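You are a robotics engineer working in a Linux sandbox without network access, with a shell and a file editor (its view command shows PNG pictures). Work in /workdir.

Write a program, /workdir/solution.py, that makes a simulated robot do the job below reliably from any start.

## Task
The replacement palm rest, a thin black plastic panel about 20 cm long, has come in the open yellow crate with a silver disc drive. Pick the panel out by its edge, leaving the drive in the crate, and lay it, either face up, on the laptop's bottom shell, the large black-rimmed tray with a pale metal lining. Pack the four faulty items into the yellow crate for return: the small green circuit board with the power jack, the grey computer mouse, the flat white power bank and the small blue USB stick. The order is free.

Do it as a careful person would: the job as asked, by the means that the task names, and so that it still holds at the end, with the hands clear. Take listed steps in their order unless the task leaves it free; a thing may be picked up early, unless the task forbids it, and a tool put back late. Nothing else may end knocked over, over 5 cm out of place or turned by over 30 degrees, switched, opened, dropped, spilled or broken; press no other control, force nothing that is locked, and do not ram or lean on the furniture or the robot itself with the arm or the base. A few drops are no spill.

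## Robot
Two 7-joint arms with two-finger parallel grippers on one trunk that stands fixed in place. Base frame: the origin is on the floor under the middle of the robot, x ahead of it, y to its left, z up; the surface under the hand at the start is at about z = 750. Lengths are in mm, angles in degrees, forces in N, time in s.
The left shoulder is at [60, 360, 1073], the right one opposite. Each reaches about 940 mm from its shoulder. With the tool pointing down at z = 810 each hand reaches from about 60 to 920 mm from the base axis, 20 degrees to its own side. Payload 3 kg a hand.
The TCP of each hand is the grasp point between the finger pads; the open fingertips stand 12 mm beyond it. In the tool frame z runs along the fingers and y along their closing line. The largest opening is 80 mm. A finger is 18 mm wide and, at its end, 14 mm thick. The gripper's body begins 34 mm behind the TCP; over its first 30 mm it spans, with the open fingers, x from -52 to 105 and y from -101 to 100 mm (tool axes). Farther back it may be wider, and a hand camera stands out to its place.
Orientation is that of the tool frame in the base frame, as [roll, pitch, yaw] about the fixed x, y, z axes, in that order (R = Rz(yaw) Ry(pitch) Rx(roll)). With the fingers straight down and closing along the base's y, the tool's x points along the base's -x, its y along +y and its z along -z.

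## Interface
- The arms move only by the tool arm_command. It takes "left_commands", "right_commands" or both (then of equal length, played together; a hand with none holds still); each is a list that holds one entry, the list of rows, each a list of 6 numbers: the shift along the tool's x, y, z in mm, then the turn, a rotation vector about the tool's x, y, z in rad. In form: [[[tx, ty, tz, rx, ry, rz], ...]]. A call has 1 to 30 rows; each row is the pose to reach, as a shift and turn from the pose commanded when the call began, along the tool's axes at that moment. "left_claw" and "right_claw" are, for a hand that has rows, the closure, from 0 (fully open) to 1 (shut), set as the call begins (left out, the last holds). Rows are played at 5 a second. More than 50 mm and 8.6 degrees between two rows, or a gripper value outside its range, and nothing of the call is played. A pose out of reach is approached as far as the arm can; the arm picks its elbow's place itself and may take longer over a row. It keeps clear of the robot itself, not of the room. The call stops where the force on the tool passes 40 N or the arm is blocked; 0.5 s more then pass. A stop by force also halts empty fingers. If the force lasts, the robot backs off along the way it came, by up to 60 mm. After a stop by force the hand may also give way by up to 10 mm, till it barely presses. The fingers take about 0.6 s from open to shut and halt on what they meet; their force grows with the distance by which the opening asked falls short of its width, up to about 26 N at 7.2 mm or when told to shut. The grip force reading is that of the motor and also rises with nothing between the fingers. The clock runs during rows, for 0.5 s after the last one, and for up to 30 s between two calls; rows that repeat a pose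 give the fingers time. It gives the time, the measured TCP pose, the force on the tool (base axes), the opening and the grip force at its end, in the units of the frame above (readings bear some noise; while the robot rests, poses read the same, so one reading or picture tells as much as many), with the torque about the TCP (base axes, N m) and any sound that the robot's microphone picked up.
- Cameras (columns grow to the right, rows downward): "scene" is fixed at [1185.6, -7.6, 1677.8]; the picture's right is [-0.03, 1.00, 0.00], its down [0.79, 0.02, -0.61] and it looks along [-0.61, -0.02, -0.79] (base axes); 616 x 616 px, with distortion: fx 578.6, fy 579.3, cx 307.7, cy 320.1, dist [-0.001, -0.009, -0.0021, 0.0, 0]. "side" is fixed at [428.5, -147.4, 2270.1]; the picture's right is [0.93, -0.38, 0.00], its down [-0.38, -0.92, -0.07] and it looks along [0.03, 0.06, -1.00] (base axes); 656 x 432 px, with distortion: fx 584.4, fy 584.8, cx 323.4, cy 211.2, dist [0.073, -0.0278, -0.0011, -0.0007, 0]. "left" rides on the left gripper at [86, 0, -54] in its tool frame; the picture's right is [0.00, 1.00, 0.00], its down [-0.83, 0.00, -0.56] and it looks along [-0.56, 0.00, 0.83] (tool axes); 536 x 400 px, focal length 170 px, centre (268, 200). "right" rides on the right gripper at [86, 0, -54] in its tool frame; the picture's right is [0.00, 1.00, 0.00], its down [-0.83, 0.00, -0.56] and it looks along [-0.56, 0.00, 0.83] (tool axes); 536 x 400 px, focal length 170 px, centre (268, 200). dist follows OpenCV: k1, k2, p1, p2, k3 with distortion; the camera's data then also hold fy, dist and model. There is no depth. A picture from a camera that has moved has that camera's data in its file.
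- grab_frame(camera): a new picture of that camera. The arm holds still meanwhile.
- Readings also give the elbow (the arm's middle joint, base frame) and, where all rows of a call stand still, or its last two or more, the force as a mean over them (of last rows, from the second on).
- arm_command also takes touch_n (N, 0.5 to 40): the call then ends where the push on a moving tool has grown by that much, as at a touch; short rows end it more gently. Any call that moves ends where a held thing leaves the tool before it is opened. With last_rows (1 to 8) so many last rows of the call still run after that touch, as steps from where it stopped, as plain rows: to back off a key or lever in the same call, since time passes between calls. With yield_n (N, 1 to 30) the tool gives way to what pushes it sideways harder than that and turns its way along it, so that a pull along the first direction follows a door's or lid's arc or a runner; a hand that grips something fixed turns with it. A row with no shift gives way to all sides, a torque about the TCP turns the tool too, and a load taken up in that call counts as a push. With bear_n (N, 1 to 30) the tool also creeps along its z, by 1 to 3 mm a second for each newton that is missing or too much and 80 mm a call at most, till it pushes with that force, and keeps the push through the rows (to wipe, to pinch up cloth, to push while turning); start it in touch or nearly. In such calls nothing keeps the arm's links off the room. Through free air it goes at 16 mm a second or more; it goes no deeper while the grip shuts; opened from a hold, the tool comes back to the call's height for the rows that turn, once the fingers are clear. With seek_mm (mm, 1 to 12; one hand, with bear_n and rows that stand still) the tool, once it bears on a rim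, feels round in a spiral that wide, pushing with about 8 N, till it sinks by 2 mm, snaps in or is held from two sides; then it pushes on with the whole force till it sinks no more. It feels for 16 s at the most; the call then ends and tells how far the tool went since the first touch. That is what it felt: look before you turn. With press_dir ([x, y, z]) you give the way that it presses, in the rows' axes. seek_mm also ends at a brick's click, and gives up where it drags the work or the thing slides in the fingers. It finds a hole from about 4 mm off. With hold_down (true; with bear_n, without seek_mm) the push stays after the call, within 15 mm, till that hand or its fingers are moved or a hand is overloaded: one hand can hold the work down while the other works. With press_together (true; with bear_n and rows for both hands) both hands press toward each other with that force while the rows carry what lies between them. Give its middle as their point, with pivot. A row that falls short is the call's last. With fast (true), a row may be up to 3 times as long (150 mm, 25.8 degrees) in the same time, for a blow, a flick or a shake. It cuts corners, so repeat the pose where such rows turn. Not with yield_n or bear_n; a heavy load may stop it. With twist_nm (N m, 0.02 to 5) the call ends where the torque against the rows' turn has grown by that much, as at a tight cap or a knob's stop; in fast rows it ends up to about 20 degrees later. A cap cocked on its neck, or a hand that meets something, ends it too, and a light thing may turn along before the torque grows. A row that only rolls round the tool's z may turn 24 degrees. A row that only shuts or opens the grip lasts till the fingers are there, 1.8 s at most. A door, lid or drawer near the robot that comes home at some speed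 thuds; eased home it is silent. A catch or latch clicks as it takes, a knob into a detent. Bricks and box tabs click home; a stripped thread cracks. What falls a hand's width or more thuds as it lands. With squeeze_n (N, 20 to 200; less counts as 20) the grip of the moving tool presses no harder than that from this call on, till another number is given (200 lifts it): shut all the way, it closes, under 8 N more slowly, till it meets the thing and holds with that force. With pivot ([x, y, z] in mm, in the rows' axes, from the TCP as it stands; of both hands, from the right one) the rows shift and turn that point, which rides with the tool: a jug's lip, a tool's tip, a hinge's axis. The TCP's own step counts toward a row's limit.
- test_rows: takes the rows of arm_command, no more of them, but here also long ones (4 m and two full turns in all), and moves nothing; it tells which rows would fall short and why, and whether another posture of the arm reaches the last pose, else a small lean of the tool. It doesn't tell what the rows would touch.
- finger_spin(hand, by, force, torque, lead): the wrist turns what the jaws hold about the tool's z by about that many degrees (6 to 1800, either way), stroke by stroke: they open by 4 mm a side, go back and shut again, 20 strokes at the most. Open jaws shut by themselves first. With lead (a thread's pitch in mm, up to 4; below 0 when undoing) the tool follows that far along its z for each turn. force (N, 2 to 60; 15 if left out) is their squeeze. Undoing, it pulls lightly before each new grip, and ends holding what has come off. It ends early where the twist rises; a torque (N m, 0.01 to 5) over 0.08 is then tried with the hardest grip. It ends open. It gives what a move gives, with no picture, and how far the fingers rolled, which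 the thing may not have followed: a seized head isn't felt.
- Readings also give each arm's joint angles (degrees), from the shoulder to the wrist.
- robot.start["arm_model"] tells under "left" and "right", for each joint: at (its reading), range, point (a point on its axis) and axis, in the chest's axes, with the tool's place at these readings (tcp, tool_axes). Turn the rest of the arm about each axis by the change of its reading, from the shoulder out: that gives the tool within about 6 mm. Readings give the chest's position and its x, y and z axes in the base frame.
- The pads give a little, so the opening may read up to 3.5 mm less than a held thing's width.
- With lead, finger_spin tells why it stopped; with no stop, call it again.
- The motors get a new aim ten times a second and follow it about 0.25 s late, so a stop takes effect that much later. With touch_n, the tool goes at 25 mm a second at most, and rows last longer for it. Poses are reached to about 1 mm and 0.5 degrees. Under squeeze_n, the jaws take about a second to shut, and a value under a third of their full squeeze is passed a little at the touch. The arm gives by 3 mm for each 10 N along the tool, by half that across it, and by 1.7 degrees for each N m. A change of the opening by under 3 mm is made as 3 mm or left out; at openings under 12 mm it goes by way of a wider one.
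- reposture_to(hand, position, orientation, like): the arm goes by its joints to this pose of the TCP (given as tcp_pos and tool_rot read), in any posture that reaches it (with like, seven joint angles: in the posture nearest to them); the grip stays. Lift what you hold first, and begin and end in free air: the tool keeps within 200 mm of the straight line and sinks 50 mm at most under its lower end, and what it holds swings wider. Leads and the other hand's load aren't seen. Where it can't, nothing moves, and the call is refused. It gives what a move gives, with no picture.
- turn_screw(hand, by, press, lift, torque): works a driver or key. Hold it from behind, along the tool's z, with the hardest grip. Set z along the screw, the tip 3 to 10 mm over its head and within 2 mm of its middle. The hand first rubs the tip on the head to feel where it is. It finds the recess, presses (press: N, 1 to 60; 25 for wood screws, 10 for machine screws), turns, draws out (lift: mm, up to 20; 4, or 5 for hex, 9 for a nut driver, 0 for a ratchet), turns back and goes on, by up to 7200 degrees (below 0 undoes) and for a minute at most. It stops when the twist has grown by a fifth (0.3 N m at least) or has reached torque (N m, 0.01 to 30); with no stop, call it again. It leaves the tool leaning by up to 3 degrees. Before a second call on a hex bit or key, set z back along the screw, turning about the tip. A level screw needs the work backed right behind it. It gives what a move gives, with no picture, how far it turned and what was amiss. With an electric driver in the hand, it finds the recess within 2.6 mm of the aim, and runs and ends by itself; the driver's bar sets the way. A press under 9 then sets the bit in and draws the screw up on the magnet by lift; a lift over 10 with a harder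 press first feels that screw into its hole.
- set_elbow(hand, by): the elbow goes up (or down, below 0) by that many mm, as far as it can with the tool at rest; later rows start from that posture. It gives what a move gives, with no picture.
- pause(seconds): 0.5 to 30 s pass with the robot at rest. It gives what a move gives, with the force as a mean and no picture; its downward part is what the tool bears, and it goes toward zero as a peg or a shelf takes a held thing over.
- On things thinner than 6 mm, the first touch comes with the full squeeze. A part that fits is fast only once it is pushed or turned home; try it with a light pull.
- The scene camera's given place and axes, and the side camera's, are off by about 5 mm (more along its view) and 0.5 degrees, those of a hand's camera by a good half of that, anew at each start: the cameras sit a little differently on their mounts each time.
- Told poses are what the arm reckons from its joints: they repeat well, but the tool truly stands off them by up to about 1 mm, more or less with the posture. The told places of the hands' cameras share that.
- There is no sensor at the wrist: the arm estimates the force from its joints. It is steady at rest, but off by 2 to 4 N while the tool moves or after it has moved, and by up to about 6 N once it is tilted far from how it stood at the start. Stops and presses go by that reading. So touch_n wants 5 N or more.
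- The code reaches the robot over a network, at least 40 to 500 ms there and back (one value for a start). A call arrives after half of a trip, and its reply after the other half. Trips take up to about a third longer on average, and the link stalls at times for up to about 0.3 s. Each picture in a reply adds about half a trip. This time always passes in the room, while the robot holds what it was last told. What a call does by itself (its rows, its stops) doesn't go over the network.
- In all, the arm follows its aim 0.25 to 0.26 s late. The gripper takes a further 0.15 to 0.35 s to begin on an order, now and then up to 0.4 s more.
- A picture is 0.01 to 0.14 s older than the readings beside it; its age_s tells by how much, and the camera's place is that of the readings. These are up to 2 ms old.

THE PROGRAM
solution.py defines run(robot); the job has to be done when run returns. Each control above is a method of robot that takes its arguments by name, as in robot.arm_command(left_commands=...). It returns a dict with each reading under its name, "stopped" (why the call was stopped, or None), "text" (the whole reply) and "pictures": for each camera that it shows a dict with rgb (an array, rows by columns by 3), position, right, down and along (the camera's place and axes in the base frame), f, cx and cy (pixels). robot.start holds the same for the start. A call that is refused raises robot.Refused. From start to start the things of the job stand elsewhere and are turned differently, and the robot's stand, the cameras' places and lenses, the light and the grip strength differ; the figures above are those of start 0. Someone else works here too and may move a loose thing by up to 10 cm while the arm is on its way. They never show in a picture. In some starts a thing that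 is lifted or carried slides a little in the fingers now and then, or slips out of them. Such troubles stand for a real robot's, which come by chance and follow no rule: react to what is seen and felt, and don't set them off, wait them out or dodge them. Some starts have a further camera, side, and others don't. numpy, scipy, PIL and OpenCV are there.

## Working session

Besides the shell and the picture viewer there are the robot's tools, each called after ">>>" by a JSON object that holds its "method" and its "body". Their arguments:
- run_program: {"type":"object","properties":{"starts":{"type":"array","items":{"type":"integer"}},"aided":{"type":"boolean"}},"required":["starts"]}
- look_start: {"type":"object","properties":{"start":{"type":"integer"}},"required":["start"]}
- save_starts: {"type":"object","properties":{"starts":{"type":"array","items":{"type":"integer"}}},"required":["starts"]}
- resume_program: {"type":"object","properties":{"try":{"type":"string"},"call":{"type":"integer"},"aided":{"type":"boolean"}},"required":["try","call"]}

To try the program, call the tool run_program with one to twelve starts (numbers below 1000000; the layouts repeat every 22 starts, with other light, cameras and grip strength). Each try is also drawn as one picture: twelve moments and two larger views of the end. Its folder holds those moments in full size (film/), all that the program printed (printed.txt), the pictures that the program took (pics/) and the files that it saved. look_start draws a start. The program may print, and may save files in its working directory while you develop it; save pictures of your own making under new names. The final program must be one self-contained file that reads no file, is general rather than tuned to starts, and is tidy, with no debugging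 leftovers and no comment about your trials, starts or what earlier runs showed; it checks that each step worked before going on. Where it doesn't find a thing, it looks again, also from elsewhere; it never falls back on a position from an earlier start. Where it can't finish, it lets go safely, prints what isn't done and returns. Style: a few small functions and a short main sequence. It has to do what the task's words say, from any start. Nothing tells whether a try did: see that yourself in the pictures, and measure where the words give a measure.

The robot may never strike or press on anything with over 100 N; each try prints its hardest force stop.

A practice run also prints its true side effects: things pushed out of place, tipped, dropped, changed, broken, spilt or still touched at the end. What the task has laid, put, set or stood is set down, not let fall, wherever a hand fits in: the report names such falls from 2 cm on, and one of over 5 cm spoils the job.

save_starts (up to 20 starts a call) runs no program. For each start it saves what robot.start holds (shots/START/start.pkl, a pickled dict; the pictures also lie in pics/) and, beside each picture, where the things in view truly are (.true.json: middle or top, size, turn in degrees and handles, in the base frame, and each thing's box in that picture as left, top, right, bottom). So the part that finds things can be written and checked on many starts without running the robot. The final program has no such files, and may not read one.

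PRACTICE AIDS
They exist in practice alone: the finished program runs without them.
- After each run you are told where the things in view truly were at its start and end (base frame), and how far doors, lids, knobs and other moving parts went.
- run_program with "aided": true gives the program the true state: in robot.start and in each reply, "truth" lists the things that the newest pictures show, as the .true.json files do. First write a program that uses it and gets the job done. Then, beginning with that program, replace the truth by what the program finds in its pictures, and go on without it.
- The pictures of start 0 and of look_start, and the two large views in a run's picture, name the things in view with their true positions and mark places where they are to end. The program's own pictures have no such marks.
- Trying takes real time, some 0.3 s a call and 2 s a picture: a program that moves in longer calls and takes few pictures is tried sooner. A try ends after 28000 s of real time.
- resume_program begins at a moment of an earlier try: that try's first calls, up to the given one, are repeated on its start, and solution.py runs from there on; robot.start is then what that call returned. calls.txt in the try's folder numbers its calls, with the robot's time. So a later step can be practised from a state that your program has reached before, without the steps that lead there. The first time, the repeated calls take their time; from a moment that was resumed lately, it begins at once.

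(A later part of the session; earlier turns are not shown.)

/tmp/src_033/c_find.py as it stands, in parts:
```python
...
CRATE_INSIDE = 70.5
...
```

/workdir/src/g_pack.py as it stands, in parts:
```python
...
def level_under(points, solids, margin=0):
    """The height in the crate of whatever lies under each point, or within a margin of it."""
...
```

```bash
cd /workdir; ls; diff -r src /tmp/src_033; cat src/g_pack.py
```

```text
dev
mk
pics
runs
shots
solution.py
src
start0
v
diff -r src/g_pack.py /tmp/src_033/g_pack.py
32c32
<     fall, room = middles[..., 2] + early - half[2] - level_under(middles, packed, -12), CRATE_INSIDE - abs(corners[..., 0]).max(-1)
---
>     fall, room = middles[..., 2] + early - half[2] - level_under(middles, packed), CRATE_INSIDE - abs(corners[..., 0]).max(-1)

# ---------------------------------------------------------------- the faulty items

def level_under(points, solids, margin=0):
    """The height in the crate of whatever lies under each point, or within a margin of it."""
    level = np.full(points.shape[:-1], CRATE_FLOOR)
    for T, half in solids:
        over = np.all(abs(apply(inv(T), points))[..., :2] < half[:2] + margin, -1)
        level = np.where(over, np.maximum(level, T[2, 3] + half[2]), level)
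    return level


@functools.cache
def deepest_poses(opening):
    """Tool poses in the crate's frame with the gripper along it and the camera over a side wall, each as deep as it goes."""
    wall, across, along, pitch = combinations([0, 180], np.arange(-20, 45, 4), np.arange(-71, 2, 6), [0, 8, 16, 24])
    tools, heights = shift(y=along) @ spin(Z, wall) @ shift(-across) @ DOWN @ spin(Y, pitch), np.arange(18, 80, 2)[:, None]
    walls = [(T, half + [3, 2, 0]) for T, half in (block(low, high) for low, high in CRATE_WALLS)]
    floor = ((clearance(shift(z=heights) @ tools, hand(opening), walls) < 0.5) * heights).max(0) + 2
    return (shift(z=floor.clip(18)) @ tools)[floor < 78]


def stow_paths(scene, shape, grips):
    """For each grip, the best tool path down into the crate with the camera over either side wall; and their costs."""
    _, half = shape.solid(np.eye(4))
    opening = min(round(2 * half @ abs(grips[0, :3, 1])) + 8, 80)
    tools, packed = deepest_poses(opening), scene.packed.values()
    places, fingers = tools @ inv(grips)[:, None], apply(tools, grid([-10, 10], [-opening / 2 - 17, opening / 2 + 17], [12]).reshape(-1, 3))
    corners = apply(places, grid([-1, -0.5, 0, 0.5, 1], [-1, 0, 1], [0, 2]).reshape(-1, 3) * half)
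    middles, under = (places @ pose(half * Z))[..., :3, 3], level_under(corners, packed)
    early = np.maximum((under - corners[..., 2]).max(-1), (level_under(fingers, packed) - fingers[..., 2]).max(-1)).clip(0)
    fall, room = middles[..., 2] + early - half[2] - level_under(middles, packed, -12), CRATE_INSIDE - abs(corners[..., 0]).max(-1)
    tight, slopes = half[0] > CRATE_INSIDE - 5, np.degrees(np.arcsin(places[..., 2, 0]))
    cost = 0.2 * fall + 2 * (fall - 16).clip(0) + 0.1 * abs(slopes) + 0.25 * under.max(-1) + 0.15 * np.ptp(under, axis=-1)
    across, along = (33, -65) if half[0] < 40 else (0, 0)
    cost += 0.3 * abs(abs(middles[..., 0]) - across) + 0.25 * abs(middles[..., 1] - along)
    cost[room < (-1.5 if tight else 5)] = np.inf
    best = np.stack([np.argsort(np.where(side * tools[:, 0, 0] > 0, cost, np.inf))[:, :10] for side in (-1, 1)], 1)
    chosen = np.arange(len(grips))[:, None, None], best
    steeper = tight * (np.copysign(np.maximum(abs(slopes[chosen]), 34), slopes[chosen]) - slopes[chosen])
    entries = places[chosen] @ pose(half * Z) @ spin(Y, -steeper) @ pose(-half * Z) @ grips[:, None, None]
    spare = np.maximum(early[chosen], (level_under(corners[chosen], packed, 10) - corners[chosen][..., 2]).max(-1)) + 6
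    inward = np.minimum((17 - room[chosen]).clip(0), abs(middles[chosen][..., 0]))
    entries = scene.crate @ shift(-inward * np.sign(middles[chosen][..., 0]), 0, spare + 2 * inward + 1.2 * abs(steeper)) @ entries
    ends = scene.crate @ tools[best]
    paths = np.concatenate([blend(raised(entries, HOVER), entries, 6), blend(entries, shift(z=spare) @ ends, 2), ends[..., None, :, :]], -3)
    way_in = clearance(paths[..., 2:8, :, :], hand(opening), scene.walls()).min(-1)
    cost = np.where(way_in > 2, cost[chosen] + (5 - way_in).clip(0), np.inf)
    return paths[(*np.indices(cost.shape[:2]), cost.argmin(-1))][:, :, 3:], cost.min(-1)


def carry_paths(scene, shape, starts, ends, grips):
    """Tool paths from one place to above another, bowed away from the robot and the bench's edge, that hold the thing
    no higher than need be to pass the others and the crate's rim."""
    bow = (460 - (starts + ends)[:, 0, 3] / 2).clip(0, 0.35 * norm((ends - starts)[:, :2, 3], axis=1))
    tools = shift(np.outer(bow, np.sin(np.linspace(0, np.pi, 15)))) @ np.concatenate([starts[:, None], blend(starts, ends, 14)], 1)
    lowest = apply(tools @ inv(grips)[:, None], grid([-1, 1], [-1, 1], [0]).reshape(-1, 3) * shape.solid(np.eye(4))[1])[..., 2].min(-1)
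    wanted = np.interp(scene.gap(tools[..., :3, 3]), [125, 200], [TABLE + CRATE_RIM + 22, TABLE + 55])
    return shift(z=wanted - np.minimum(lowest, tools[..., 2, 3] - 15)) @ tools


def pack_paths(scene, shape):
    """Tool paths that come down round the thing, carry it and lower it into the crate; their costs; and its width in each grip."""
    paths, costs, widths = [], [], []
    place = scene.places[shape]
    for quarter, width, length in ((0, shape.width, shape.length), (90, shape.length + shape.plug, shape.width)):
        if width > 70:
            continue
        reach = np.clip(length / 2 - max(9, 1.4 * shape.radius), 0, 30)
        yaw, along, pitch = combinations([quarter, quarter + 180], np.linspace(-reach, reach, 1 + 2 * int(reach / 7)), [-12, 0, 15, 30, 45])
        tips = spin(Z, yaw) @ shift(along, 0, max(2.5, shape.height - 41) + 9 * abs(np.sin(np.radians(pitch))))
        aims = DOWN @ spin(Y, pitch) @ shift(z=-12)
        stows, stowing = stow_paths(scene, shape, tips @ aims)
        for skew in (0, -15, 15, -30, 30) if width < 45 and length < 70 else (0, -10, 10) if width < 65 else (0,):
            tools = place @ tips @ spin(Z, skew) @ aims
            ways = np.concatenate([raised(tools, HOVER)[:, None], blend(raised(tools, HOVER), tools, 8)], 1)
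            parts = hand(min(width + 30, 80))
            room = np.minimum(clearance(ways, parts, scene.solids(but=shape)[1:]).min(1), 3 * clearance(tools, parts, [shape.solid(place)]) + (width > 45) * abs(skew))
            cost = 0.12 * abs(pitch) + 0.1 * abs(along) + 0.3 * abs(skew) + 0.08 * quarter + (15 - room).clip(0)
            cost += (-clearance(tools, parts, scene.clutter())).clip(0, 15)
            off_the_end = abs(along) + width / 2 * np.tan(np.radians(abs(skew))) > length / 2 - 7
            cost[(room < 3) | (clearance(tools, parts, [BENCH]) < 2) | off_the_end] = np.inf
            for side in (0, 1):
                carries = carry_paths(scene, shape, tools, stows[:, side, 0], tips @ aims)
                paths += list(np.concatenate([ways, blend(tools, carries[:, 0], 3)[:, :2], carries, stows[:, side]], 1))
                costs += list(cost + stowing[:, side] + 0.02 * norm(offset(tools, stows[:, side, 0])[:, 3:], axis=1))
                widths += [width] * len(tools)
    return paths, costs, widths


def pick(arms, scene, shape):
    """Grip a thing on the bench; gives the arm and its path from there into the crate."""
    paths, costs, widths = pack_paths(scene, shape)
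    arm, n = approach(arms, paths, costs, scene.solids())
    tool, width, play = paths[n][8], widths[n], 8 + 0.55 * shape.height
    arm.follow([shift(z=min(shape.height, 45) + 15) @ tool], 25)
    place, score = find_shape([arm.view()], shape, scene.places[shape], (play, 12), angles=(-5, 0, 5))
    if arm.doubt < 2 and (score < 0.3 * shape.sure or np.any(abs(offset(place, scene.places[shape])) > [play, 7, 1, 1, 1, 8])):
        raise Setback(f'the {shape.name} has moved')
    if width < 50:
        arm.grip(width + 30)
    if arm.feel([tool]) and arm.pose[2, 3] > tool[2, 3] + 0.3 * min(shape.height, 20):
        raise Setback(f'the fingers came down on something beside the {shape.name}')
    arm.way_back, squeeze = paths[n][:7:-1], max(width - 18, 0)
    if not squeeze + 5 < arm.grip(squeeze) < width + 10:
        raise Setback(f'the fingers missed the {shape.name}')
    return arm, paths[n][11:]


def stow(arm, scene, shape, path):
    """Carry the held thing over the crate, lower it until it rests or the hand goes no deeper, and let it go."""
    held = arm.width
    arm.follow(path[:15], 30, 8)
    scene.crate, above, entry, level, end = check_crate(arm, scene) @ [scene.crate, *path[[14, -4, -2, -1]]]
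    arm.feel([entry, level, end])
    if arm.pose[2, 3] > TABLE + CRATE_RIM - 25:
        raise Setback(f'the {shape.name} caught on the way into the crate')
    if arm.width < min(held - 8, held / 2):
        raise Slip(f'the {shape.name} slipped out')
    del scene.places[shape]
    arm.grip(min(arm.width + 10, 80))
    arm.follow([shift(z=10) @ arm.pose, raised(shift(z=10) @ entry, arm.pose[2, 3] + 10), above], 20, 5)
    arm.grip(80)


def drag_paths(scene, shape):
    """Tool paths that set the shut fingers on top of the thing and draw it along the bench into the open; and their costs."""
    place, others = scene.places[shape], scene.solids(but=shape)[1:]
    heading, far = combinations(range(0, 360, 15), [50, 80, 110, 140])
    moves = pose(far[:, None] * turn(Z, heading)[:, :, 0])
    ends, sweep = (moves @ place)[:, :3, 3], clearance(blend(place, moves @ place, 6), [shape.solid(np.eye(4))], others)
    cost = (130 - scene.gap(ends)).clip(0) + 0.5 * (50 - sweep[:, -1]) + 2 * (5 - sweep).clip(0).sum(1) + 0.1 * far
    cost[abs(ends[:, 0] - 450) > max(abs(place[0, 3] - 450) + 5, 70)] = np.inf
    along, across, yaw, pitch = combinations([-0.25, 0, 0.25], [-0.2, 0, 0.2], range(0, 360, 30), [-15, 0, 30, 55])
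    tips = place @ shift(along * shape.length, across * shape.width, shape.height)
    tools = tips @ spin(Z, yaw) @ DOWN @ spin(Y, pitch) @ shift(9 * np.sign(pitch), 0, -12)
    paths, costs = [], []
    for n in np.argsort(cost)[:3]:
        ways = np.concatenate([raised(tools, HOVER)[:, None], blend(raised(tools, HOVER), tools, 8), blend(tools, moves[n] @ tools, 5)], 1)
        room = clearance(ways, hand(0), [BENCH, *others]).min(1)
        paths += list(ways)
        costs += list(np.where(room > 2, 0.2 * cost[n] + 20 * abs(along) + 30 * abs(across) + 0.08 * abs(pitch) + (8 - room).clip(0), np.inf))
    return paths, costs


def drag(arms, scene, shape):
    """Draw a thing that the hand can't get round away from what is in the way."""
    paths, costs = drag_paths(scene, shape)
    arm, n = approach(arms, paths, costs, scene.solids())
    start, arm.way_back = paths[n][8], None
    move = paths[n][-1] @ inv(start)
    arm.grip(0)
    arm.follow([shift(z=20) @ start], 25)
    if arm.feel([shift(z=-0.6 * shape.height) @ start]):
        pressed = shift(z=-2.5) @ arm.pose
        arm.follow([pressed, move @ pressed], 8)
        scene.places[shape] = move @ scene.places[shape]
    arm.let_go()
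```

```bash
cd /workdir; cat dev/t14.py; sed -i 's/level_under(middles, packed, -12)/level_under(middles, packed, -0.3 * shape.height * (shape.height > 30))/' src/g_pack.py; cd dev; timeout 560 python t14.py $(seq 44 65) | sed 's/ t [0-9.]* [0-9.]* //' > /tmp/b; diff /tmp/a /tmp/b | head -40
```

```text
from off import *
for s in (map(int,sys.argv[1:]) if sys.argv[1:] else range(44,66)):
    t,sc,arms=setup(s)
    if s%22 not in (1,10,15,16,19): sc.places.pop(DRIVE,None); sc.packed[DRIVE]=DRIVE.solid(shift(z=4))
    print('layout',s%22)
    for sh in ITEMS:
        t0=time.time(); paths,costs,widths=pack_paths(sc,sh); t1=time.time()
        W=best_ways(arms,paths,costs,sc.solids())
        if not W: print('  ',sh.name,'NONE',min(costs),'drag',len(best_ways(arms,*drag_paths(sc,sh),sc.solids()))); continue
        c,n,arm=W[0]; q=None; P=paths[n]; g=inv(sc.places[sh])@P[8]
        o='   %-9s %.0f/%.0f/%.0f w%d grip x %3.0f pitch %3.0f %s t %.1f %.1f'%(sh.name[:7]+' '+arm.name[0],c,costs[n],min(costs),widths[n],(inv(g)[0,3]),np.degrees(np.arcsin(g[2,0])),'R' if q is not None else ' ',t1-t0,time.time()-t1)
        L=inv(sc.crate)@P[-1]; I=L@inv(g)
        o+=' | turn %3.0f tool %s pitch %.0f tilt %.0f'%(norm(offset(P[8],P[-1])[3:]),L[:3,3].round(),np.degrees(np.arcsin(L[2,0])),np.degrees(np.arccos(min(1,I[2,2]))))
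        o+=' I %s side %.0f'%(I[:3,3].round(),CRATE_INSIDE-abs(apply(I,grid([-1,1],[-1,1],[0]).reshape(-1,3)*sh.solid(I)[1])[:,0]).max()); o+=' room %.0f'%min(clearance(path_through(P[11:26],5,2),hand(widths[n]),sc.solids(but=sh)).min(),clearance(path_through(P[11:26],5,2)@inv(g),[sh.solid(np.eye(4))],sc.solids(but=sh)).min())
        lv=level_under(apply(I,grid([-1,0,1],[-1,0,1],[0]).reshape(-1,3)*sh.solid(I)[1]),sc.packed.values()).max()
        sc.packed[sh]=sh.solid(shift(*I[:2,3],lv)@spin(Z,np.degrees(np.arctan2(I[1,0],I[0,0]))))
        print(o,flush=True); del sc.places[sh]
15c15
<    mouse r   33/26/24 w60 grip x  -9 pitch  15  | turn  77 tool [-4. -5. 68.] pitch 16 tilt 1 I [ 1. -5. 51.] side 15 room 22
---
>    mouse r   35/28/25 w60 grip x  -9 pitch  15  | turn  77 tool [ -4. -35.  68.] pitch 16 tilt 1 I [  1. -35.  51.] side 15 room 22
20c20
<    mouse r   27/21/18 w60 grip x  -9 pitch  15  | turn  32 tool [-8. -5. 58.] pitch 16 tilt 1 I [-3. -5. 41.] side 12 room 22
---
>    mouse r   30/24/21 w60 grip x  -9 pitch  15  | turn  32 tool [ -8. -17.  58.] pitch 16 tilt 1 I [ -3. -17.  41.] side 12 room 22
25c25
<    mouse r   40/25/19 w60 grip x -16 pitch  15  | turn  58 tool [12. -5. 58.] pitch 16 tilt 1 I [-0. -8. 41.] side 11 room 22
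---
>    mouse r   43/28/22 w60 grip x -16 pitch  15  | turn  58 tool [ 12. -17.  58.] pitch 16 tilt 1 I [ -0. -20.  41.] side 11 room 22
30c30
<    mouse r   34/24/18 w60 grip x  -9 pitch  15  | turn  17 tool [-8. -5. 58.] pitch 16 tilt 1 I [-3. -5. 41.] side 12 room 22
---
>    mouse r   37/27/21 w60 grip x  -9 pitch  15  | turn  17 tool [ -8. -17.  58.] pitch 16 tilt 1 I [ -3. -17.  41.] side 12 room 22
40c40
<    mouse r   34/22/19 w60 grip x  -9 pitch  15  | turn  57 tool [-8. -5. 58.] pitch 16 tilt 1 I [-3. -5. 41.] side 12 room 22
---
>    mouse r   38/25/22 w60 grip x  -9 pitch  15  | turn  57 tool [ -8. -17.  58.] pitch 16 tilt 1 I [ -3. -17.  41.] side 12 room 22
75c75
<    mouse l   33/21/19 w60 grip x -16 pitch  -0  | turn 125 tool [-16.  -5.  52.] pitch -0 tilt 0 I [-0. -5. 38.] side 15 room 22
---
>    mouse l   36/24/22 w60 grip x -16 pitch  -0  | turn 125 tool [-16. -17.  52.] pitch -0 tilt 0 I [ -0. -17.  38.] side 15 room 22
80c80
<    mouse r   76/52/27 w60 grip x  -4 pitch  30  | turn 135 tool [ -4. -41.  66.] pitch 8 tilt 22 I [ -5. -41.  48.] side 10 room 22
---
>    mouse r   92/68/30 w60 grip x  -4 pitch  30  | turn 135 tool [ -4. -23.  66.] pitch 8 tilt 22 I [ -5. -23.  48.] side 10 room 22
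95c95
<    mouse r   30/25/23 w60 grip x  -9 pitch  15  | turn  40 tool [-4. -5. 68.] pitch 16 tilt 1 I [ 1. -5. 51.] side 15 room 22
---
>    mouse r   31/27/25 w60 grip x  -9 pitch  15  | turn  40 tool [ -4. -35.  68.] pitch 16 tilt 1 I [  1. -35.  51.] side 15 room 22
100c100
<    mouse r   24/22/19 w60 grip x  -9 pitch  15  | turn  13 tool [-8. -5. 58.] pitch 16 tilt 1 I [-3. -5. 41.] side 12 room 22
---
>    mouse r   26/24/21 w60 grip x  -9 pitch  15  | turn  13 tool [ -8. -35.  58.] pitch 16 tilt 1 I [ -3. -35.  41.] side 12 room 22
110c110
<    mouse l   35/18/18 w60 grip x  -8 pitch  -0  | turn  29 tool [-8. -5. 52.] pitch -0 tilt 0 I [-0. -5. 38.] side 15 room 22
---
>    mouse l   38/21/21 w60 grip x  -8 pitch  -0  | turn  29 tool [ -8. -17.  52.] pitch -0 tilt 0 I [ -0. -17.  38.] side 15 room 22
```

```bash
cd /workdir; cat src/h_main.py; cat src/e_arm.py
```

```text
# ---------------------------------------------------------------- looking for things

def survey(arms, scene):
    """Look the bench over, calibrating the hand cameras on the way, and note where things seem to be."""
    views = []
    for arm in arms:
        pictures = [arm.robot.start['pictures'][arm.name]]
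        for x, y, distance, elevation, azimuth in ((450, 330, 450, 84, 0), (720, 120, 400, 62, -15), (450, 40, 420, 76, -30)):
            aim(arm, [x, arm.side * y, TABLE], distance, elevation, arm.side * azimuth)
            pictures.append(arm.picture())
        arm.mount = camera_mount(pictures)
        views += [View(picture, arm.mount) for picture in pictures[1:]]
    scene.crate, support = find_crate(views)
    if support < 4:
        raise Setback('the crate is not to be seen')
    for shape in (SHELL, *ITEMS):
        plane, span = (shift(780, 0, TABLE), (220, 250)) if shape is SHELL else (shift(480, 0, TABLE), (300, 680))
        place, score = find_shape(views, shape, plane, span, scene.outside)
        if score > 0.8 * shape.sure:
            scene.places[shape] = place
    place, score = find_shape(views, DRIVE, scene.crate, (260, 300), lambda points: scene.outside(points) & (points[..., 0] < 560))
    if score > 1.7 * DRIVE.sure:
        scene.places[DRIVE] = place


def look(arm, target, distance, elevation, azimuth, shade=1):
    """A list with the view of the target from about there, or an empty one if the arm can't get there."""
    try:
        aim(arm, target, distance, elevation, azimuth)
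        return [arm.view(shade)]
    except Setback:
        if arm.state['stopped']:
            raise
        return []


def locate_crate(arms, scene):
    """Find the crate from several sides, and from others if need be; gives the views."""
    for aside in (0, 25, -25):
        views = [view for arm in arms for distance, elevation, azimuth in ((320, 66, 10), (320, 80, -50), (340, 56, -95))
                 for view in look(arm, apply(scene.crate, 100 * Z), distance, elevation, arm.side * azimuth + aside)]
        crate, support = find_crate(views) if len(views) > 1 else (None, 0)
        if support > 8:
            scene.crate = crate
            return views
    raise Setback('the crate is not to be seen')


def check_crate(arm, scene):
    """Make sure from above that the crate is still in its place; gives the move that corrects that place."""
    crate, support = fit_crate([arm.view()], scene.crate)
    if support > 8 and np.all(abs(offset(scene.crate, crate)) < [10, 12, 1, 1, 1, 4]):
        return blend(scene.crate, crate, 2)[0] @ inv(scene.crate)
    if arm.doubt < 2:
        raise Setback('the crate has moved')
    return np.eye(4)


def upper_face(panel):
    return panel @ (shift(z=PANEL_THICK) if panel[2, 2] > 0 else spin(X, 180))


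def locate_panel(arms, scene):
    """Find the panel on, in or at the crate, and the drive on it; tells whether the panel is there."""
    views = locate_crate(arms[::-1], scene)
    panel, support = find_panel(views, scene.crate)
    if abs(panel[2, 2]) < 0.99:
        face = upper_face(panel)
        for arm in arms:
            views += look(arm, face[:3, 3], 280, 58, np.degrees(np.arctan2(-face[1, 2], -face[0, 2])) - 20 * arm.side)
        panel, support = find_panel(views, scene.crate)
    if support < 22 or gap_to_crate(scene.crate, panel[None])[0] > 22:
        return False
    place, score = find_shape(views, DRIVE, upper_face(panel), (50, 50), angles=range(0, 90, 3))
    scene.panel, scene.drive = panel, place if score > DRIVE.sure else None
    return True


def search(arms, scene, shape, spot):
    """Look at one spot of the bench for a flat thing; gives its likeliest place there, the score and its shape."""
    views = look(arms[int(spot[1] < scene.crate[1, 3])], [*spot, TABLE], 250 + shape.length / 2, 76, 0)
    limit = scene.places[SHELL][0, 3] - 30 if shape in ITEMS and SHELL in scene.places else np.inf
    if not views:
        return None, 0, shape
    return find_lying(views, shape, shift(*spot, TABLE), (200, 200), lambda points: scene.outside(points) & (points[..., 0] < limit))


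def locate(arms, scene, shape, expected, looks=9):
    """Look for a flat thing where it was or is expected, and then at ever farther spots; gives the shape it is found in, if any."""
    for lie in (shape, ON_ITS_SIDE.get(shape)):
        expected = scene.places.pop(lie, expected)
    spots = grid([420, 680], [-450, -150, 150, 450]).reshape(-1, 2)
    for spot in [expected[:2, 3], *spots[np.argsort(norm(spots - expected[:2, 3], axis=1))]][:looks]:
        place, score, lie = search(arms, scene, shape, spot)
        if score > 0.6 * shape.sure and norm(place[:2, 3] - spot) > (100 if lie is shape and score > 1.3 * shape.sure else 30):
            place, score, lie = search(arms, scene, shape, place[:2, 3])
        if score > shape.sure:
            scene.places[lie] = place
            return lie
    return None


def locate_lying_panel(arms, scene, looks):
    """Look for the panel on the shell, then on the bench; unless it lies well, find just how it lies. Tells whether it was seen."""
    if not locate(arms, scene, PALM_REST, scene.places[SHELL], looks):
        return False
    scene.panel, scene.drive = scene.places.pop(PALM_REST), None
    if scene.panel_is_laid():
        return True
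    spot, arm = scene.panel[:3, 3], min(arms, key=lambda arm: arm.pose[2, 3])
    views = [view for elevation, azimuth in ((80, 0), (62, -55), (62, 55)) for view in look(arm, spot, 300, elevation, azimuth)]
    scene.panel, support = find_fallen_panel(views, scene.crate, spot[:2]) if len(views) > 1 else (None, 0)
    return support > 35


def see_packed(arms, scene, shape):
    """Look into the crate for a thing, from a second side if need be, and note where it lies; tells whether it is there."""
    arm = min(arms, key=lambda arm: arm.pose[2, 3])
    for azimuth in (np.degrees(np.arctan2(-arm.pose[1, 0], -arm.pose[0, 0])), 0):
        views = look(arm, apply(scene.crate, [0, -25, 20]), 290, 82, azimuth, CRATE_SHADE)
        finds = [find_lying(views, shape, scene.crate @ shift(z=level), (50, 100)) for level in (4, 20, 40) if views]
        place, score, lie = max(finds, key=lambda find: find[1], default=(None, 0, shape))
        if score > 0.85 * shape.sure:
            place = inv(scene.crate) @ place
            place[2, 3] = level_under(place[:3, 3], scene.packed.values())
            scene.packed[shape] = lie.solid(place)
            return True
    return False


# ---------------------------------------------------------------- the job

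def fetch_panel(arms, scene):
    """Take the panel to the shell, after making the drive safe if it leans on the panel outside the crate."""
    outside, lying = scene.outside(scene.panel[:3, 3]), abs(scene.panel[2, 2]) > 0.8
    if outside and lying and scene.drive is None:
        with contextlib.suppress(NoWay):
            return shift_panel(arms, scene)
    if outside and not lying and scene.drive is not None and not scene.beside:
        with contextlib.suppress(NoWay):
            prop_drive(arms, scene)
        if not locate_panel(arms, scene):
            raise Setback('the panel is not to be seen')
    arm, grip = take_panel(arms, scene)
    lay_panel(arm, scene, grip)


def move_panel(arms, scene):
    """Get the panel onto the shell, from wherever it is by now."""
    if SHELL not in scene.places and not locate(arms, scene, SHELL, shift(300) @ scene.crate):
        raise Setback('the shell is not to be seen')
    if not (scene.panel_taken and locate_lying_panel(arms, scene, 2) or locate_panel(arms, scene) or locate_lying_panel(arms, scene, 9)):
        raise Setback('the panel is not to be seen')
    if not scene.panel_is_laid():
        fetch_panel(arms, scene)
        if not (locate_lying_panel(arms, scene, 1) and scene.panel_is_laid()):
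            raise Setback('the panel is not seen lying well on the shell')


def check_drive(arms, scene):
    locate_crate([arms[int(scene.crate[1, 3] < 0)]], scene)
    if not see_packed(arms, scene, DRIVE):
        print('The drive is not seen lying in the crate; it is left where it is.')


def pack(arms, scene, shape):
    """Get a thing into the crate; it may be there already, if it has slipped out over it."""
    if arms[0].doubt:
        locate_crate([min(arms, key=lambda arm: arm.pose[2, 3])], scene)
    if lie := locate(arms, scene, shape, scene.crate):
        try:
            arm, path = pick(arms, scene, lie)
        except NoWay:
            drag(arms, scene, lie)
            raise Setback(f'the {shape.name} had to be drawn into the open first')
        stow(arm, scene, lie, path)
    if not see_packed(arms, scene, shape):
        raise Setback(f'the {shape.name} is not seen in the crate')


def attempt(job, arms, *details):
    """Try a job several times, with ever more variety in the choice of ways; tells whether it was done."""
    doubts = [0, 1, 1, 1, 8, 16, 24]
    for _ in range(14):
        for arm in arms:
            arm.doubt = doubts[0]
        try:
            job(arms, *details)
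            return True
        except Setback as setback:
            print(f'Setback: {setback}')
            doubts = doubts if isinstance(setback, Slip) else doubts[1:]
        for arm in arms:
            with contextlib.suppress(Setback):
                arm.let_go()
        if not doubts:
            break
    return False


def run(robot):
    arms, scene = [Arm(robot, 'left'), Arm(robot, 'right')], Scene()
    arms[0].other, arms[1].other = arms[::-1]
    if not attempt(survey, arms, scene):
        print('Not done: anything, as the crate was not found.')
        return
    if not attempt(move_panel, arms, scene):
        print('Not done: laying the panel on the shell.')
    attempt(check_drive, arms, scene)
    for shape in ITEMS:
        if not attempt(pack, arms, scene, shape):
            print(f'Not done: packing the {shape.name}.')
    for arm in arms:
        with contextlib.suppress(Setback):
            arm.park()

# ---------------------------------------------------------------- the arms

DOWN = spin(Y, 180)  # fingers down, closing along y, the camera toward -x
BENCH = block([-400, -1500, 600], [1500, 1500, TABLE])
LINK = [block([-55] * 3, [55] * 3)]
CLEAR, HOVER, HIGH, WRIST_REACH = 920, 980, 1120, 685


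def hand(opening):
    """The gripper, its camera and the wrist as blocks in the tool's frame."""
    parts = [block([-22, -102, -60], [22, 102, -34]), block([-31, -102, -100], [31, 102, -50]), block([-45, -45, -290], [45, 45, -105]),
             block([-52, -20, -87], [0, 20, -45]), block([75, -20, -100], [110, 20, -50]),
             block([0, -15, -105], [52, 15, -83]), block([52, -15, -105], [75, 15, -75])]
    for side in (-1, 1):
        parts += [block([-9, side * opening / 2, -8], [9, side * (opening / 2 + 15), 12]),
                  block([-10, side * (opening / 2 + 4), -34], [10, side * (opening / 2 + 27), -8])]
    return parts


class Chain:
    """The kinematics of one arm."""

    def __init__(self, start, name):
        model, chest = start['arm_model'][name], pose(start['chest position'], np.transpose(start['chest axes']))
        self.zero, (self.low, self.high) = np.array(model['at']), np.transpose(model['range'])
        self.points, self.axes = apply(chest, model['point']), unit(model['axis'] @ chest[:3, :3].T)
        self.tool = chest @ pose(model['tcp'], np.transpose(model['tool_axes']))
        self.side = side = np.sign(self.points[0, 1])
        self.robot = [block([-220, -30, 700], [-160, 40, 2000]), block([-20, -side * 290, 700], [130, -side * 430, 1000]),
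                      block([-40, -side * 250, 1000], [160, -side * 470, 1450]), block([160, -side * 450, 1220], [450, -side * 700, 1600])]
        self.pedestal = block([-20, side * 280, 700], [140, side * 440, 1150])

    def forward(self, joints):
        """The tool's pose, and a point on each joint's axis and that axis."""
        links = pose(self.points) @ spin(self.axes, joints - self.zero) @ pose(-self.points)
        for j in range(1, 7):
            links[..., j, :, :] = links[..., j - 1, :, :] @ links[..., j, :, :]
        points, axes = ((links[..., :3, :3] @ vectors[..., None])[..., 0] for vectors in (self.points, self.axes))
        return links[..., 6, :, :] @ self.tool, points + links[..., :3, 3], axes

    def lift(self, joints, rise):
        """The shift that takes the hand up by that much, and as far toward the shoulder as the arm's reach then demands."""
        points, rise = self.forward(joints)[1], np.maximum(rise, 0)
        arm = points[4] - points[1]
        beyond = (norm(arm[:2]) - np.sqrt(WRIST_REACH ** 2 - (arm[2] + rise) ** 2)).clip(0)
        return pose(np.multiply.outer(rise, Z) - np.multiply.outer(beyond, unit(arm * [1, 1, 0])))

    def step(self, joints, target, pull=0):
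        """The least change of the joints toward a pose, with a pull away from their limits where the pose leaves it free."""
        tool, points, axes = self.forward(joints)
        turns = np.cross(tool[..., :3, :3], target[..., :3, :3], axis=-2).sum(-1) / 2
        error = np.degrees(np.concatenate([(target - tool)[..., :3, 3] / 300, turns], -1))[..., None]
        slopes = np.concatenate([np.cross(axes, tool[..., None, :3, 3] - points) / 300, axes], -1)
        jacobian = slopes.swapaxes(-1, -2)
        drift = -pull * ((2 * joints - self.high - self.low) / (self.high - self.low))[..., None] ** 3
        change = drift + slopes @ np.linalg.solve(jacobian @ slopes + 1e-3 * np.eye(6), error - jacobian @ drift)
        return np.clip(joints + change[..., 0].clip(-30, 30), self.low, self.high)

    def postures(self, targets):
        """For each pose, several attempts at joint angles that reach it."""
        joints = self.zero + np.random.default_rng(0).uniform(-1, 1, (12, 7)) * [50, 30, 50, 15, 130, 60, 150]
        joints = joints.clip(self.low, self.high)
        for target in np.moveaxis(blend(self.forward(joints)[0], targets[:, None], 14), 2, 0):
            joints = self.step(joints + 0 * target[..., 0, :1], target, 8)
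        return self.step(self.step(joints, targets[:, None]), targets[:, None])

    def strain(self, joints, paths, solids):
        """How awkward it is to follow each path from its joint angles, infinite if it can't be done; and the last angles."""
        track = []
        for target in paths.swapaxes(0, 1):
            joints = self.step(self.step(joints, target), target)
            track.append(joints)
        track = np.stack(track, 1)
        tools, points, axes = self.forward(track)
        margin = np.minimum(track - self.low - [0, 0, 0, 15, 0, 42, 0], self.high - track).min((1, 2))
        able = (margin > 8) & (abs(tools - paths)[..., :3, :].max((1, 2, 3)) < 1)
        elbow, wrist, bulge = points[able, ::2, 3], points[able, ::2, 4], -70 * self.side * axes[able, ::2, 5]
        forearm = 0.75 * wrist + 0.25 * elbow
        links = pose(np.stack([wrist, wrist + bulge, forearm, forearm + bulge, 0.5 * (wrist + elbow), elbow], -2))
        room = np.full(len(paths), -1.0)
        room[able] = np.minimum.reduce([clearance(links, LINK, solids + self.robot).min((1, 2)),
                                        clearance(links[:, :, 0], LINK, [self.pedestal]).min(1),
                                        clearance(tools[able, ::2], hand(80), self.robot + [self.pedestal]).min(1)])
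        travel = abs(np.diff(track, axis=1)).max(2)
        cost = 0.5 * (28 - margin).clip(0) + 0.3 * (50 - room) + 0.02 * travel.sum(1) + (travel - 14).clip(0).sum(1)
        cost += 0.03 * (1250 - points[:, :, 3, 2].min(1)).clip(0) + 0.2 * (abs(track[..., 2]).max(1) - 60).clip(0)
        return np.where(room > 10, cost, np.inf), joints


class Arm:
    """One arm of the robot, with its gripper and its camera."""

    def __init__(self, robot, name):
        self.robot, self.name, self.state = robot, name, robot.start
        self.chain, self.mount = Chain(robot.start, name), np.zeros(6)
        self.side, self.other, self.way_back, self.claw, self.doubt = self.chain.side, None, None, 80, 0

    def reading(self, key):
        return np.array(self.state[f'{self.name}_{key}'])

    @property
    def pose(self):
        return pose(self.reading('tcp_pos'), Rotation.from_euler('xyz', self.reading('tool_rot'), degrees=True).as_matrix())

    @property
    def width(self):
        return float(self.reading('gripper_width'))

    def command(self, poses, claw=None, **options):
        if claw is not None:
            self.claw, options[f'{self.name}_claw'] = claw, 1 - claw / 80
        rows = offset(self.pose, poses) * np.repeat([1, np.radians(1)], 3)
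        self.state = self.robot.arm_command(**{f'{self.name}_commands': [rows.tolist()]}, **options)

    def follow(self, keys, step=35, angle=7, **options):
        """Move through the poses; it is a setback to be stopped or to fall short."""
        path = path_through([self.pose, *keys], step, angle)[1:]
        for poses in np.array_split(path, 1 + len(path) // 25):
            self.command(poses, **options)
            if self.state['stopped']:
                kind = Slip if 'left the tool' in self.state['stopped'] else Setback
                raise kind(f"the {self.name} arm was stopped: {self.state['stopped']}")
            if np.any(abs(offset(self.pose, poses[-1])) > [8, 8, 8, 4, 4, 4]):
                raise Setback(f'the {self.name} arm fell short')

    def nearest(self, path):
        return norm(offset(path, self.pose), axis=1).argmin()

    def feel(self, keys):
        """Move gently through the poses; tells whether the hand touched something, twice in one place."""
        path, stops = path_through([self.pose, *keys], 8, 3), []
        while len(stops) < 2 or len(stops) < 6 and norm(offset(*stops[-2:])) > 2.5:
            try:
                self.follow(path[min(self.nearest(path) + 1, len(path) - 1):], 12, 5, touch_n=6)
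                return False
            except Setback:
                if 'as was asked' not in (self.state['stopped'] or ''):
                    raise
                stops.append(self.pose)
        return True

    def grip(self, opening):
        """Open or shut the fingers to that width; gives the width that they come to."""
        self.command(np.array([self.pose] * 6), claw=opening)
        return self.width

    def lifted(self, height):
        return self.chain.lift(self.reading('joint angles'), height - self.pose[2, 3]) @ self.pose

    def ratings(self, paths, solids):
        """For each path: the cost of the arm's best way to it and along it, and the posture to take, if it needs a new one."""
        count, joints = len(paths), self.reading('joint angles')
        top = self.lifted(paths[:, 0, 2, 3])
        ways = np.concatenate([blend(self.pose, top, 8), blend(top, paths[:, 0], 24)], 1)
        detour, arrivals = self.chain.strain(np.tile(joints, (count, 1)), ways, [])
        postures = np.concatenate([arrivals[:, None], self.chain.postures(paths[:, 0])], 1)
        cost = np.c_[0.3 * detour, 8 + 0.03 * abs(postures[:, 1:] - joints).max(2)]
        able = np.isfinite(cost) & (abs(self.chain.forward(postures)[0] - paths[:, :1]).max((2, 3)) < 1)
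        cost[~able] = np.inf
        cost[able] += self.chain.strain(postures[able], paths[np.nonzero(able)[0]], solids)[0]
        return [(row.min(), options[row.argmin()] if row.argmin() else None) for row, options in zip(cost, postures)]

    def travel(self, target, posture):
        """Go high over the bench to a pose: straight, or by way of a new posture."""
        high = target if posture is None else self.chain.lift(posture, max(70, HIGH - target[2, 3])) @ target
        if high[2, 3] > self.pose[2, 3] + 3:
            self.follow([self.lifted(high[2, 3])])
        if posture is not None:
            angles = Rotation.from_matrix(high[:3, :3]).as_euler('xyz', degrees=True)
            try:
                self.state = self.robot.reposture_to(hand=self.name, position=high[:3, 3].tolist(), orientation=angles.tolist(), like=posture.tolist())
            except self.robot.Refused as refusal:
                raise Setback(f'the {self.name} arm has no way: {refusal}')
        self.follow([target])

    def park(self):
        rest = shift(330, self.side * 570, 1240) @ DOWN
        if norm(offset(self.pose, rest)) > 10:
            self.travel(rest, self.ratings(rest[None, None], [])[0][1])

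    def let_go(self):
        """Set down whatever the hand holds, back along its way or else straight below, and draw the hand clear."""
        holding = self.claw < 80 and self.grip(self.claw) > self.claw + 4
        if holding:
            back = [shift(z=TABLE + 15 - self.pose[2, 3]) @ self.pose] if self.way_back is None else self.way_back[self.nearest(self.way_back):]
            with contextlib.suppress(Setback):
                self.follow([self.pose, *back[:-1]], 25)
                self.feel(back[-1:])
            self.grip(min(self.width + 16, 80))
        if holding or self.pose[2, 3] < CLEAR:
            self.follow([self.pose @ shift(z=-15), raised(self.pose @ shift(z=-15), CLEAR)], 20)
        if self.claw < 80:
            self.grip(80)

    def picture(self):
        return self.robot.grab_frame(camera=self.name)['pictures'][self.name]

    def view(self, shade=1):
        return View(self.picture(), self.mount, shade)


def evened(paths):
    """Paths of different lengths as one array, each held at its end."""
    length = max(map(len, paths))
    return np.array([path[np.arange(length).clip(0, len(path) - 1)] for path in paths])


def best_ways(arms, paths, costs, solids, sequel=None):
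    """The paths that one of the arms can follow, as (cost, number of the path, arm), the best first;
    sequel gives the cost of what that arm then has to do."""
    ways, order = [], [n for n in np.argsort(costs) if np.isfinite(costs[n])]
    while order and not (ways and ways[0][0] < costs[order[0]] + 8):
        batch, order = order[:24], order[24:]
        for arm in arms:
            ratings = arm.ratings(evened([paths[n] for n in batch]), solids)
            ways += [(costs[n] + cost + (sequel(arm, n) if sequel else 0), n, arm) for n, (cost, _) in zip(batch, ratings) if np.isfinite(cost)]
        ways = sorted((way for way in ways if np.isfinite(way[0])), key=lambda way: way[0])
    return ways


def approach(arms, paths, costs, solids, sequel=None):
    """Bring an arm to the beginning of the best path that it can follow; gives the arm and the number of the path."""
    costs = costs + arms[0].doubt * np.random.default_rng(arms[0].doubt).random(len(costs))
    for _, n, arm in best_ways(arms, paths, costs, solids, sequel)[:6]:
        arm.other.park()
        try:
            arm.travel(paths[n][0], arm.ratings(paths[n][None], solids)[0][1])
            if np.isfinite(arm.chain.strain(arm.reading('joint angles')[None], paths[n][None], solids)[0][0]):
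                return arm, n
        except Setback:
            if arm.state['stopped']:
                raise
    raise NoWay('no arm can get there')


def viewpoints(target, distance, elevation, azimuth):
    """Tool poses whose camera looks at the target from that distance, that far down and in that direction."""
    aim = pose(target) @ spin(Z, azimuth) @ spin(Y, np.asarray(elevation) - 56.0) @ DOWN
    return aim @ pose(-distance * np.array([-0.56, 0, 0.83]) - [86, 0, -54])


def aim(arm, target, distance, elevation, azimuth):
    """Point the arm's camera at the target, as nearly in the given way as the arm can."""
    more, aside = combinations([0, -10, 8, -20, -28], [0, -20, 20, -45, 45])
    poses = raised(viewpoints(target, distance, elevation + more, azimuth + aside), 990)
    approach([arm], poses[:, None], 0.6 * abs(more) + 0.4 * abs(aside), [BENCH])
```

```bash
cd /workdir; python - <<'E'
p='src/g_pack.py'
s=open(p).read()
s=s.replace("""    fall, room = middles[..., 2] + early - half[2] - level_under(middles, packed, -0.3 * shape.height * (shape.height > 30)), CRATE_INSIDE - abs(corners[..., 0]).max(-1)
""","""    fall = middles[..., 2] + early - half[2] - level_under(middles, packed, -12 if shape.height > 30 else 0)
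    room = CRATE_INSIDE - abs(corners[..., 0]).max(-1)
""")
open(p,'w').write(s)
E
diff -r src /tmp/src_033; grep -n "height" src/c_find.py | head -20; ./mk src/*.py dev/hook.py; cp -r src /tmp/src_035; cat mk; wc solution.py
```

```text
diff -r src/g_pack.py /tmp/src_033/g_pack.py
32,33c32
<     fall = middles[..., 2] + early - half[2] - level_under(middles, packed, -12 if shape.height > 30 else 0)
<     room = CRATE_INSIDE - abs(corners[..., 0]).max(-1)
---
>     fall, room = middles[..., 2] + early - half[2] - level_under(middles, packed), CRATE_INSIDE - abs(corners[..., 0]).max(-1)
151:    height = np.where(flat, CRATE_RIM + 2, np.where(quarter % 2, PANEL_X, PANEL_Y) * np.sin(np.radians(tilt)) + 4)
152:    places = np.c_[random.uniform(-140, 140, count), random.uniform(-160, 160, count), height]
#!/bin/bash
cd /workdir; cat "$@" > solution.py
 1397 10228 78336 solution.py
```

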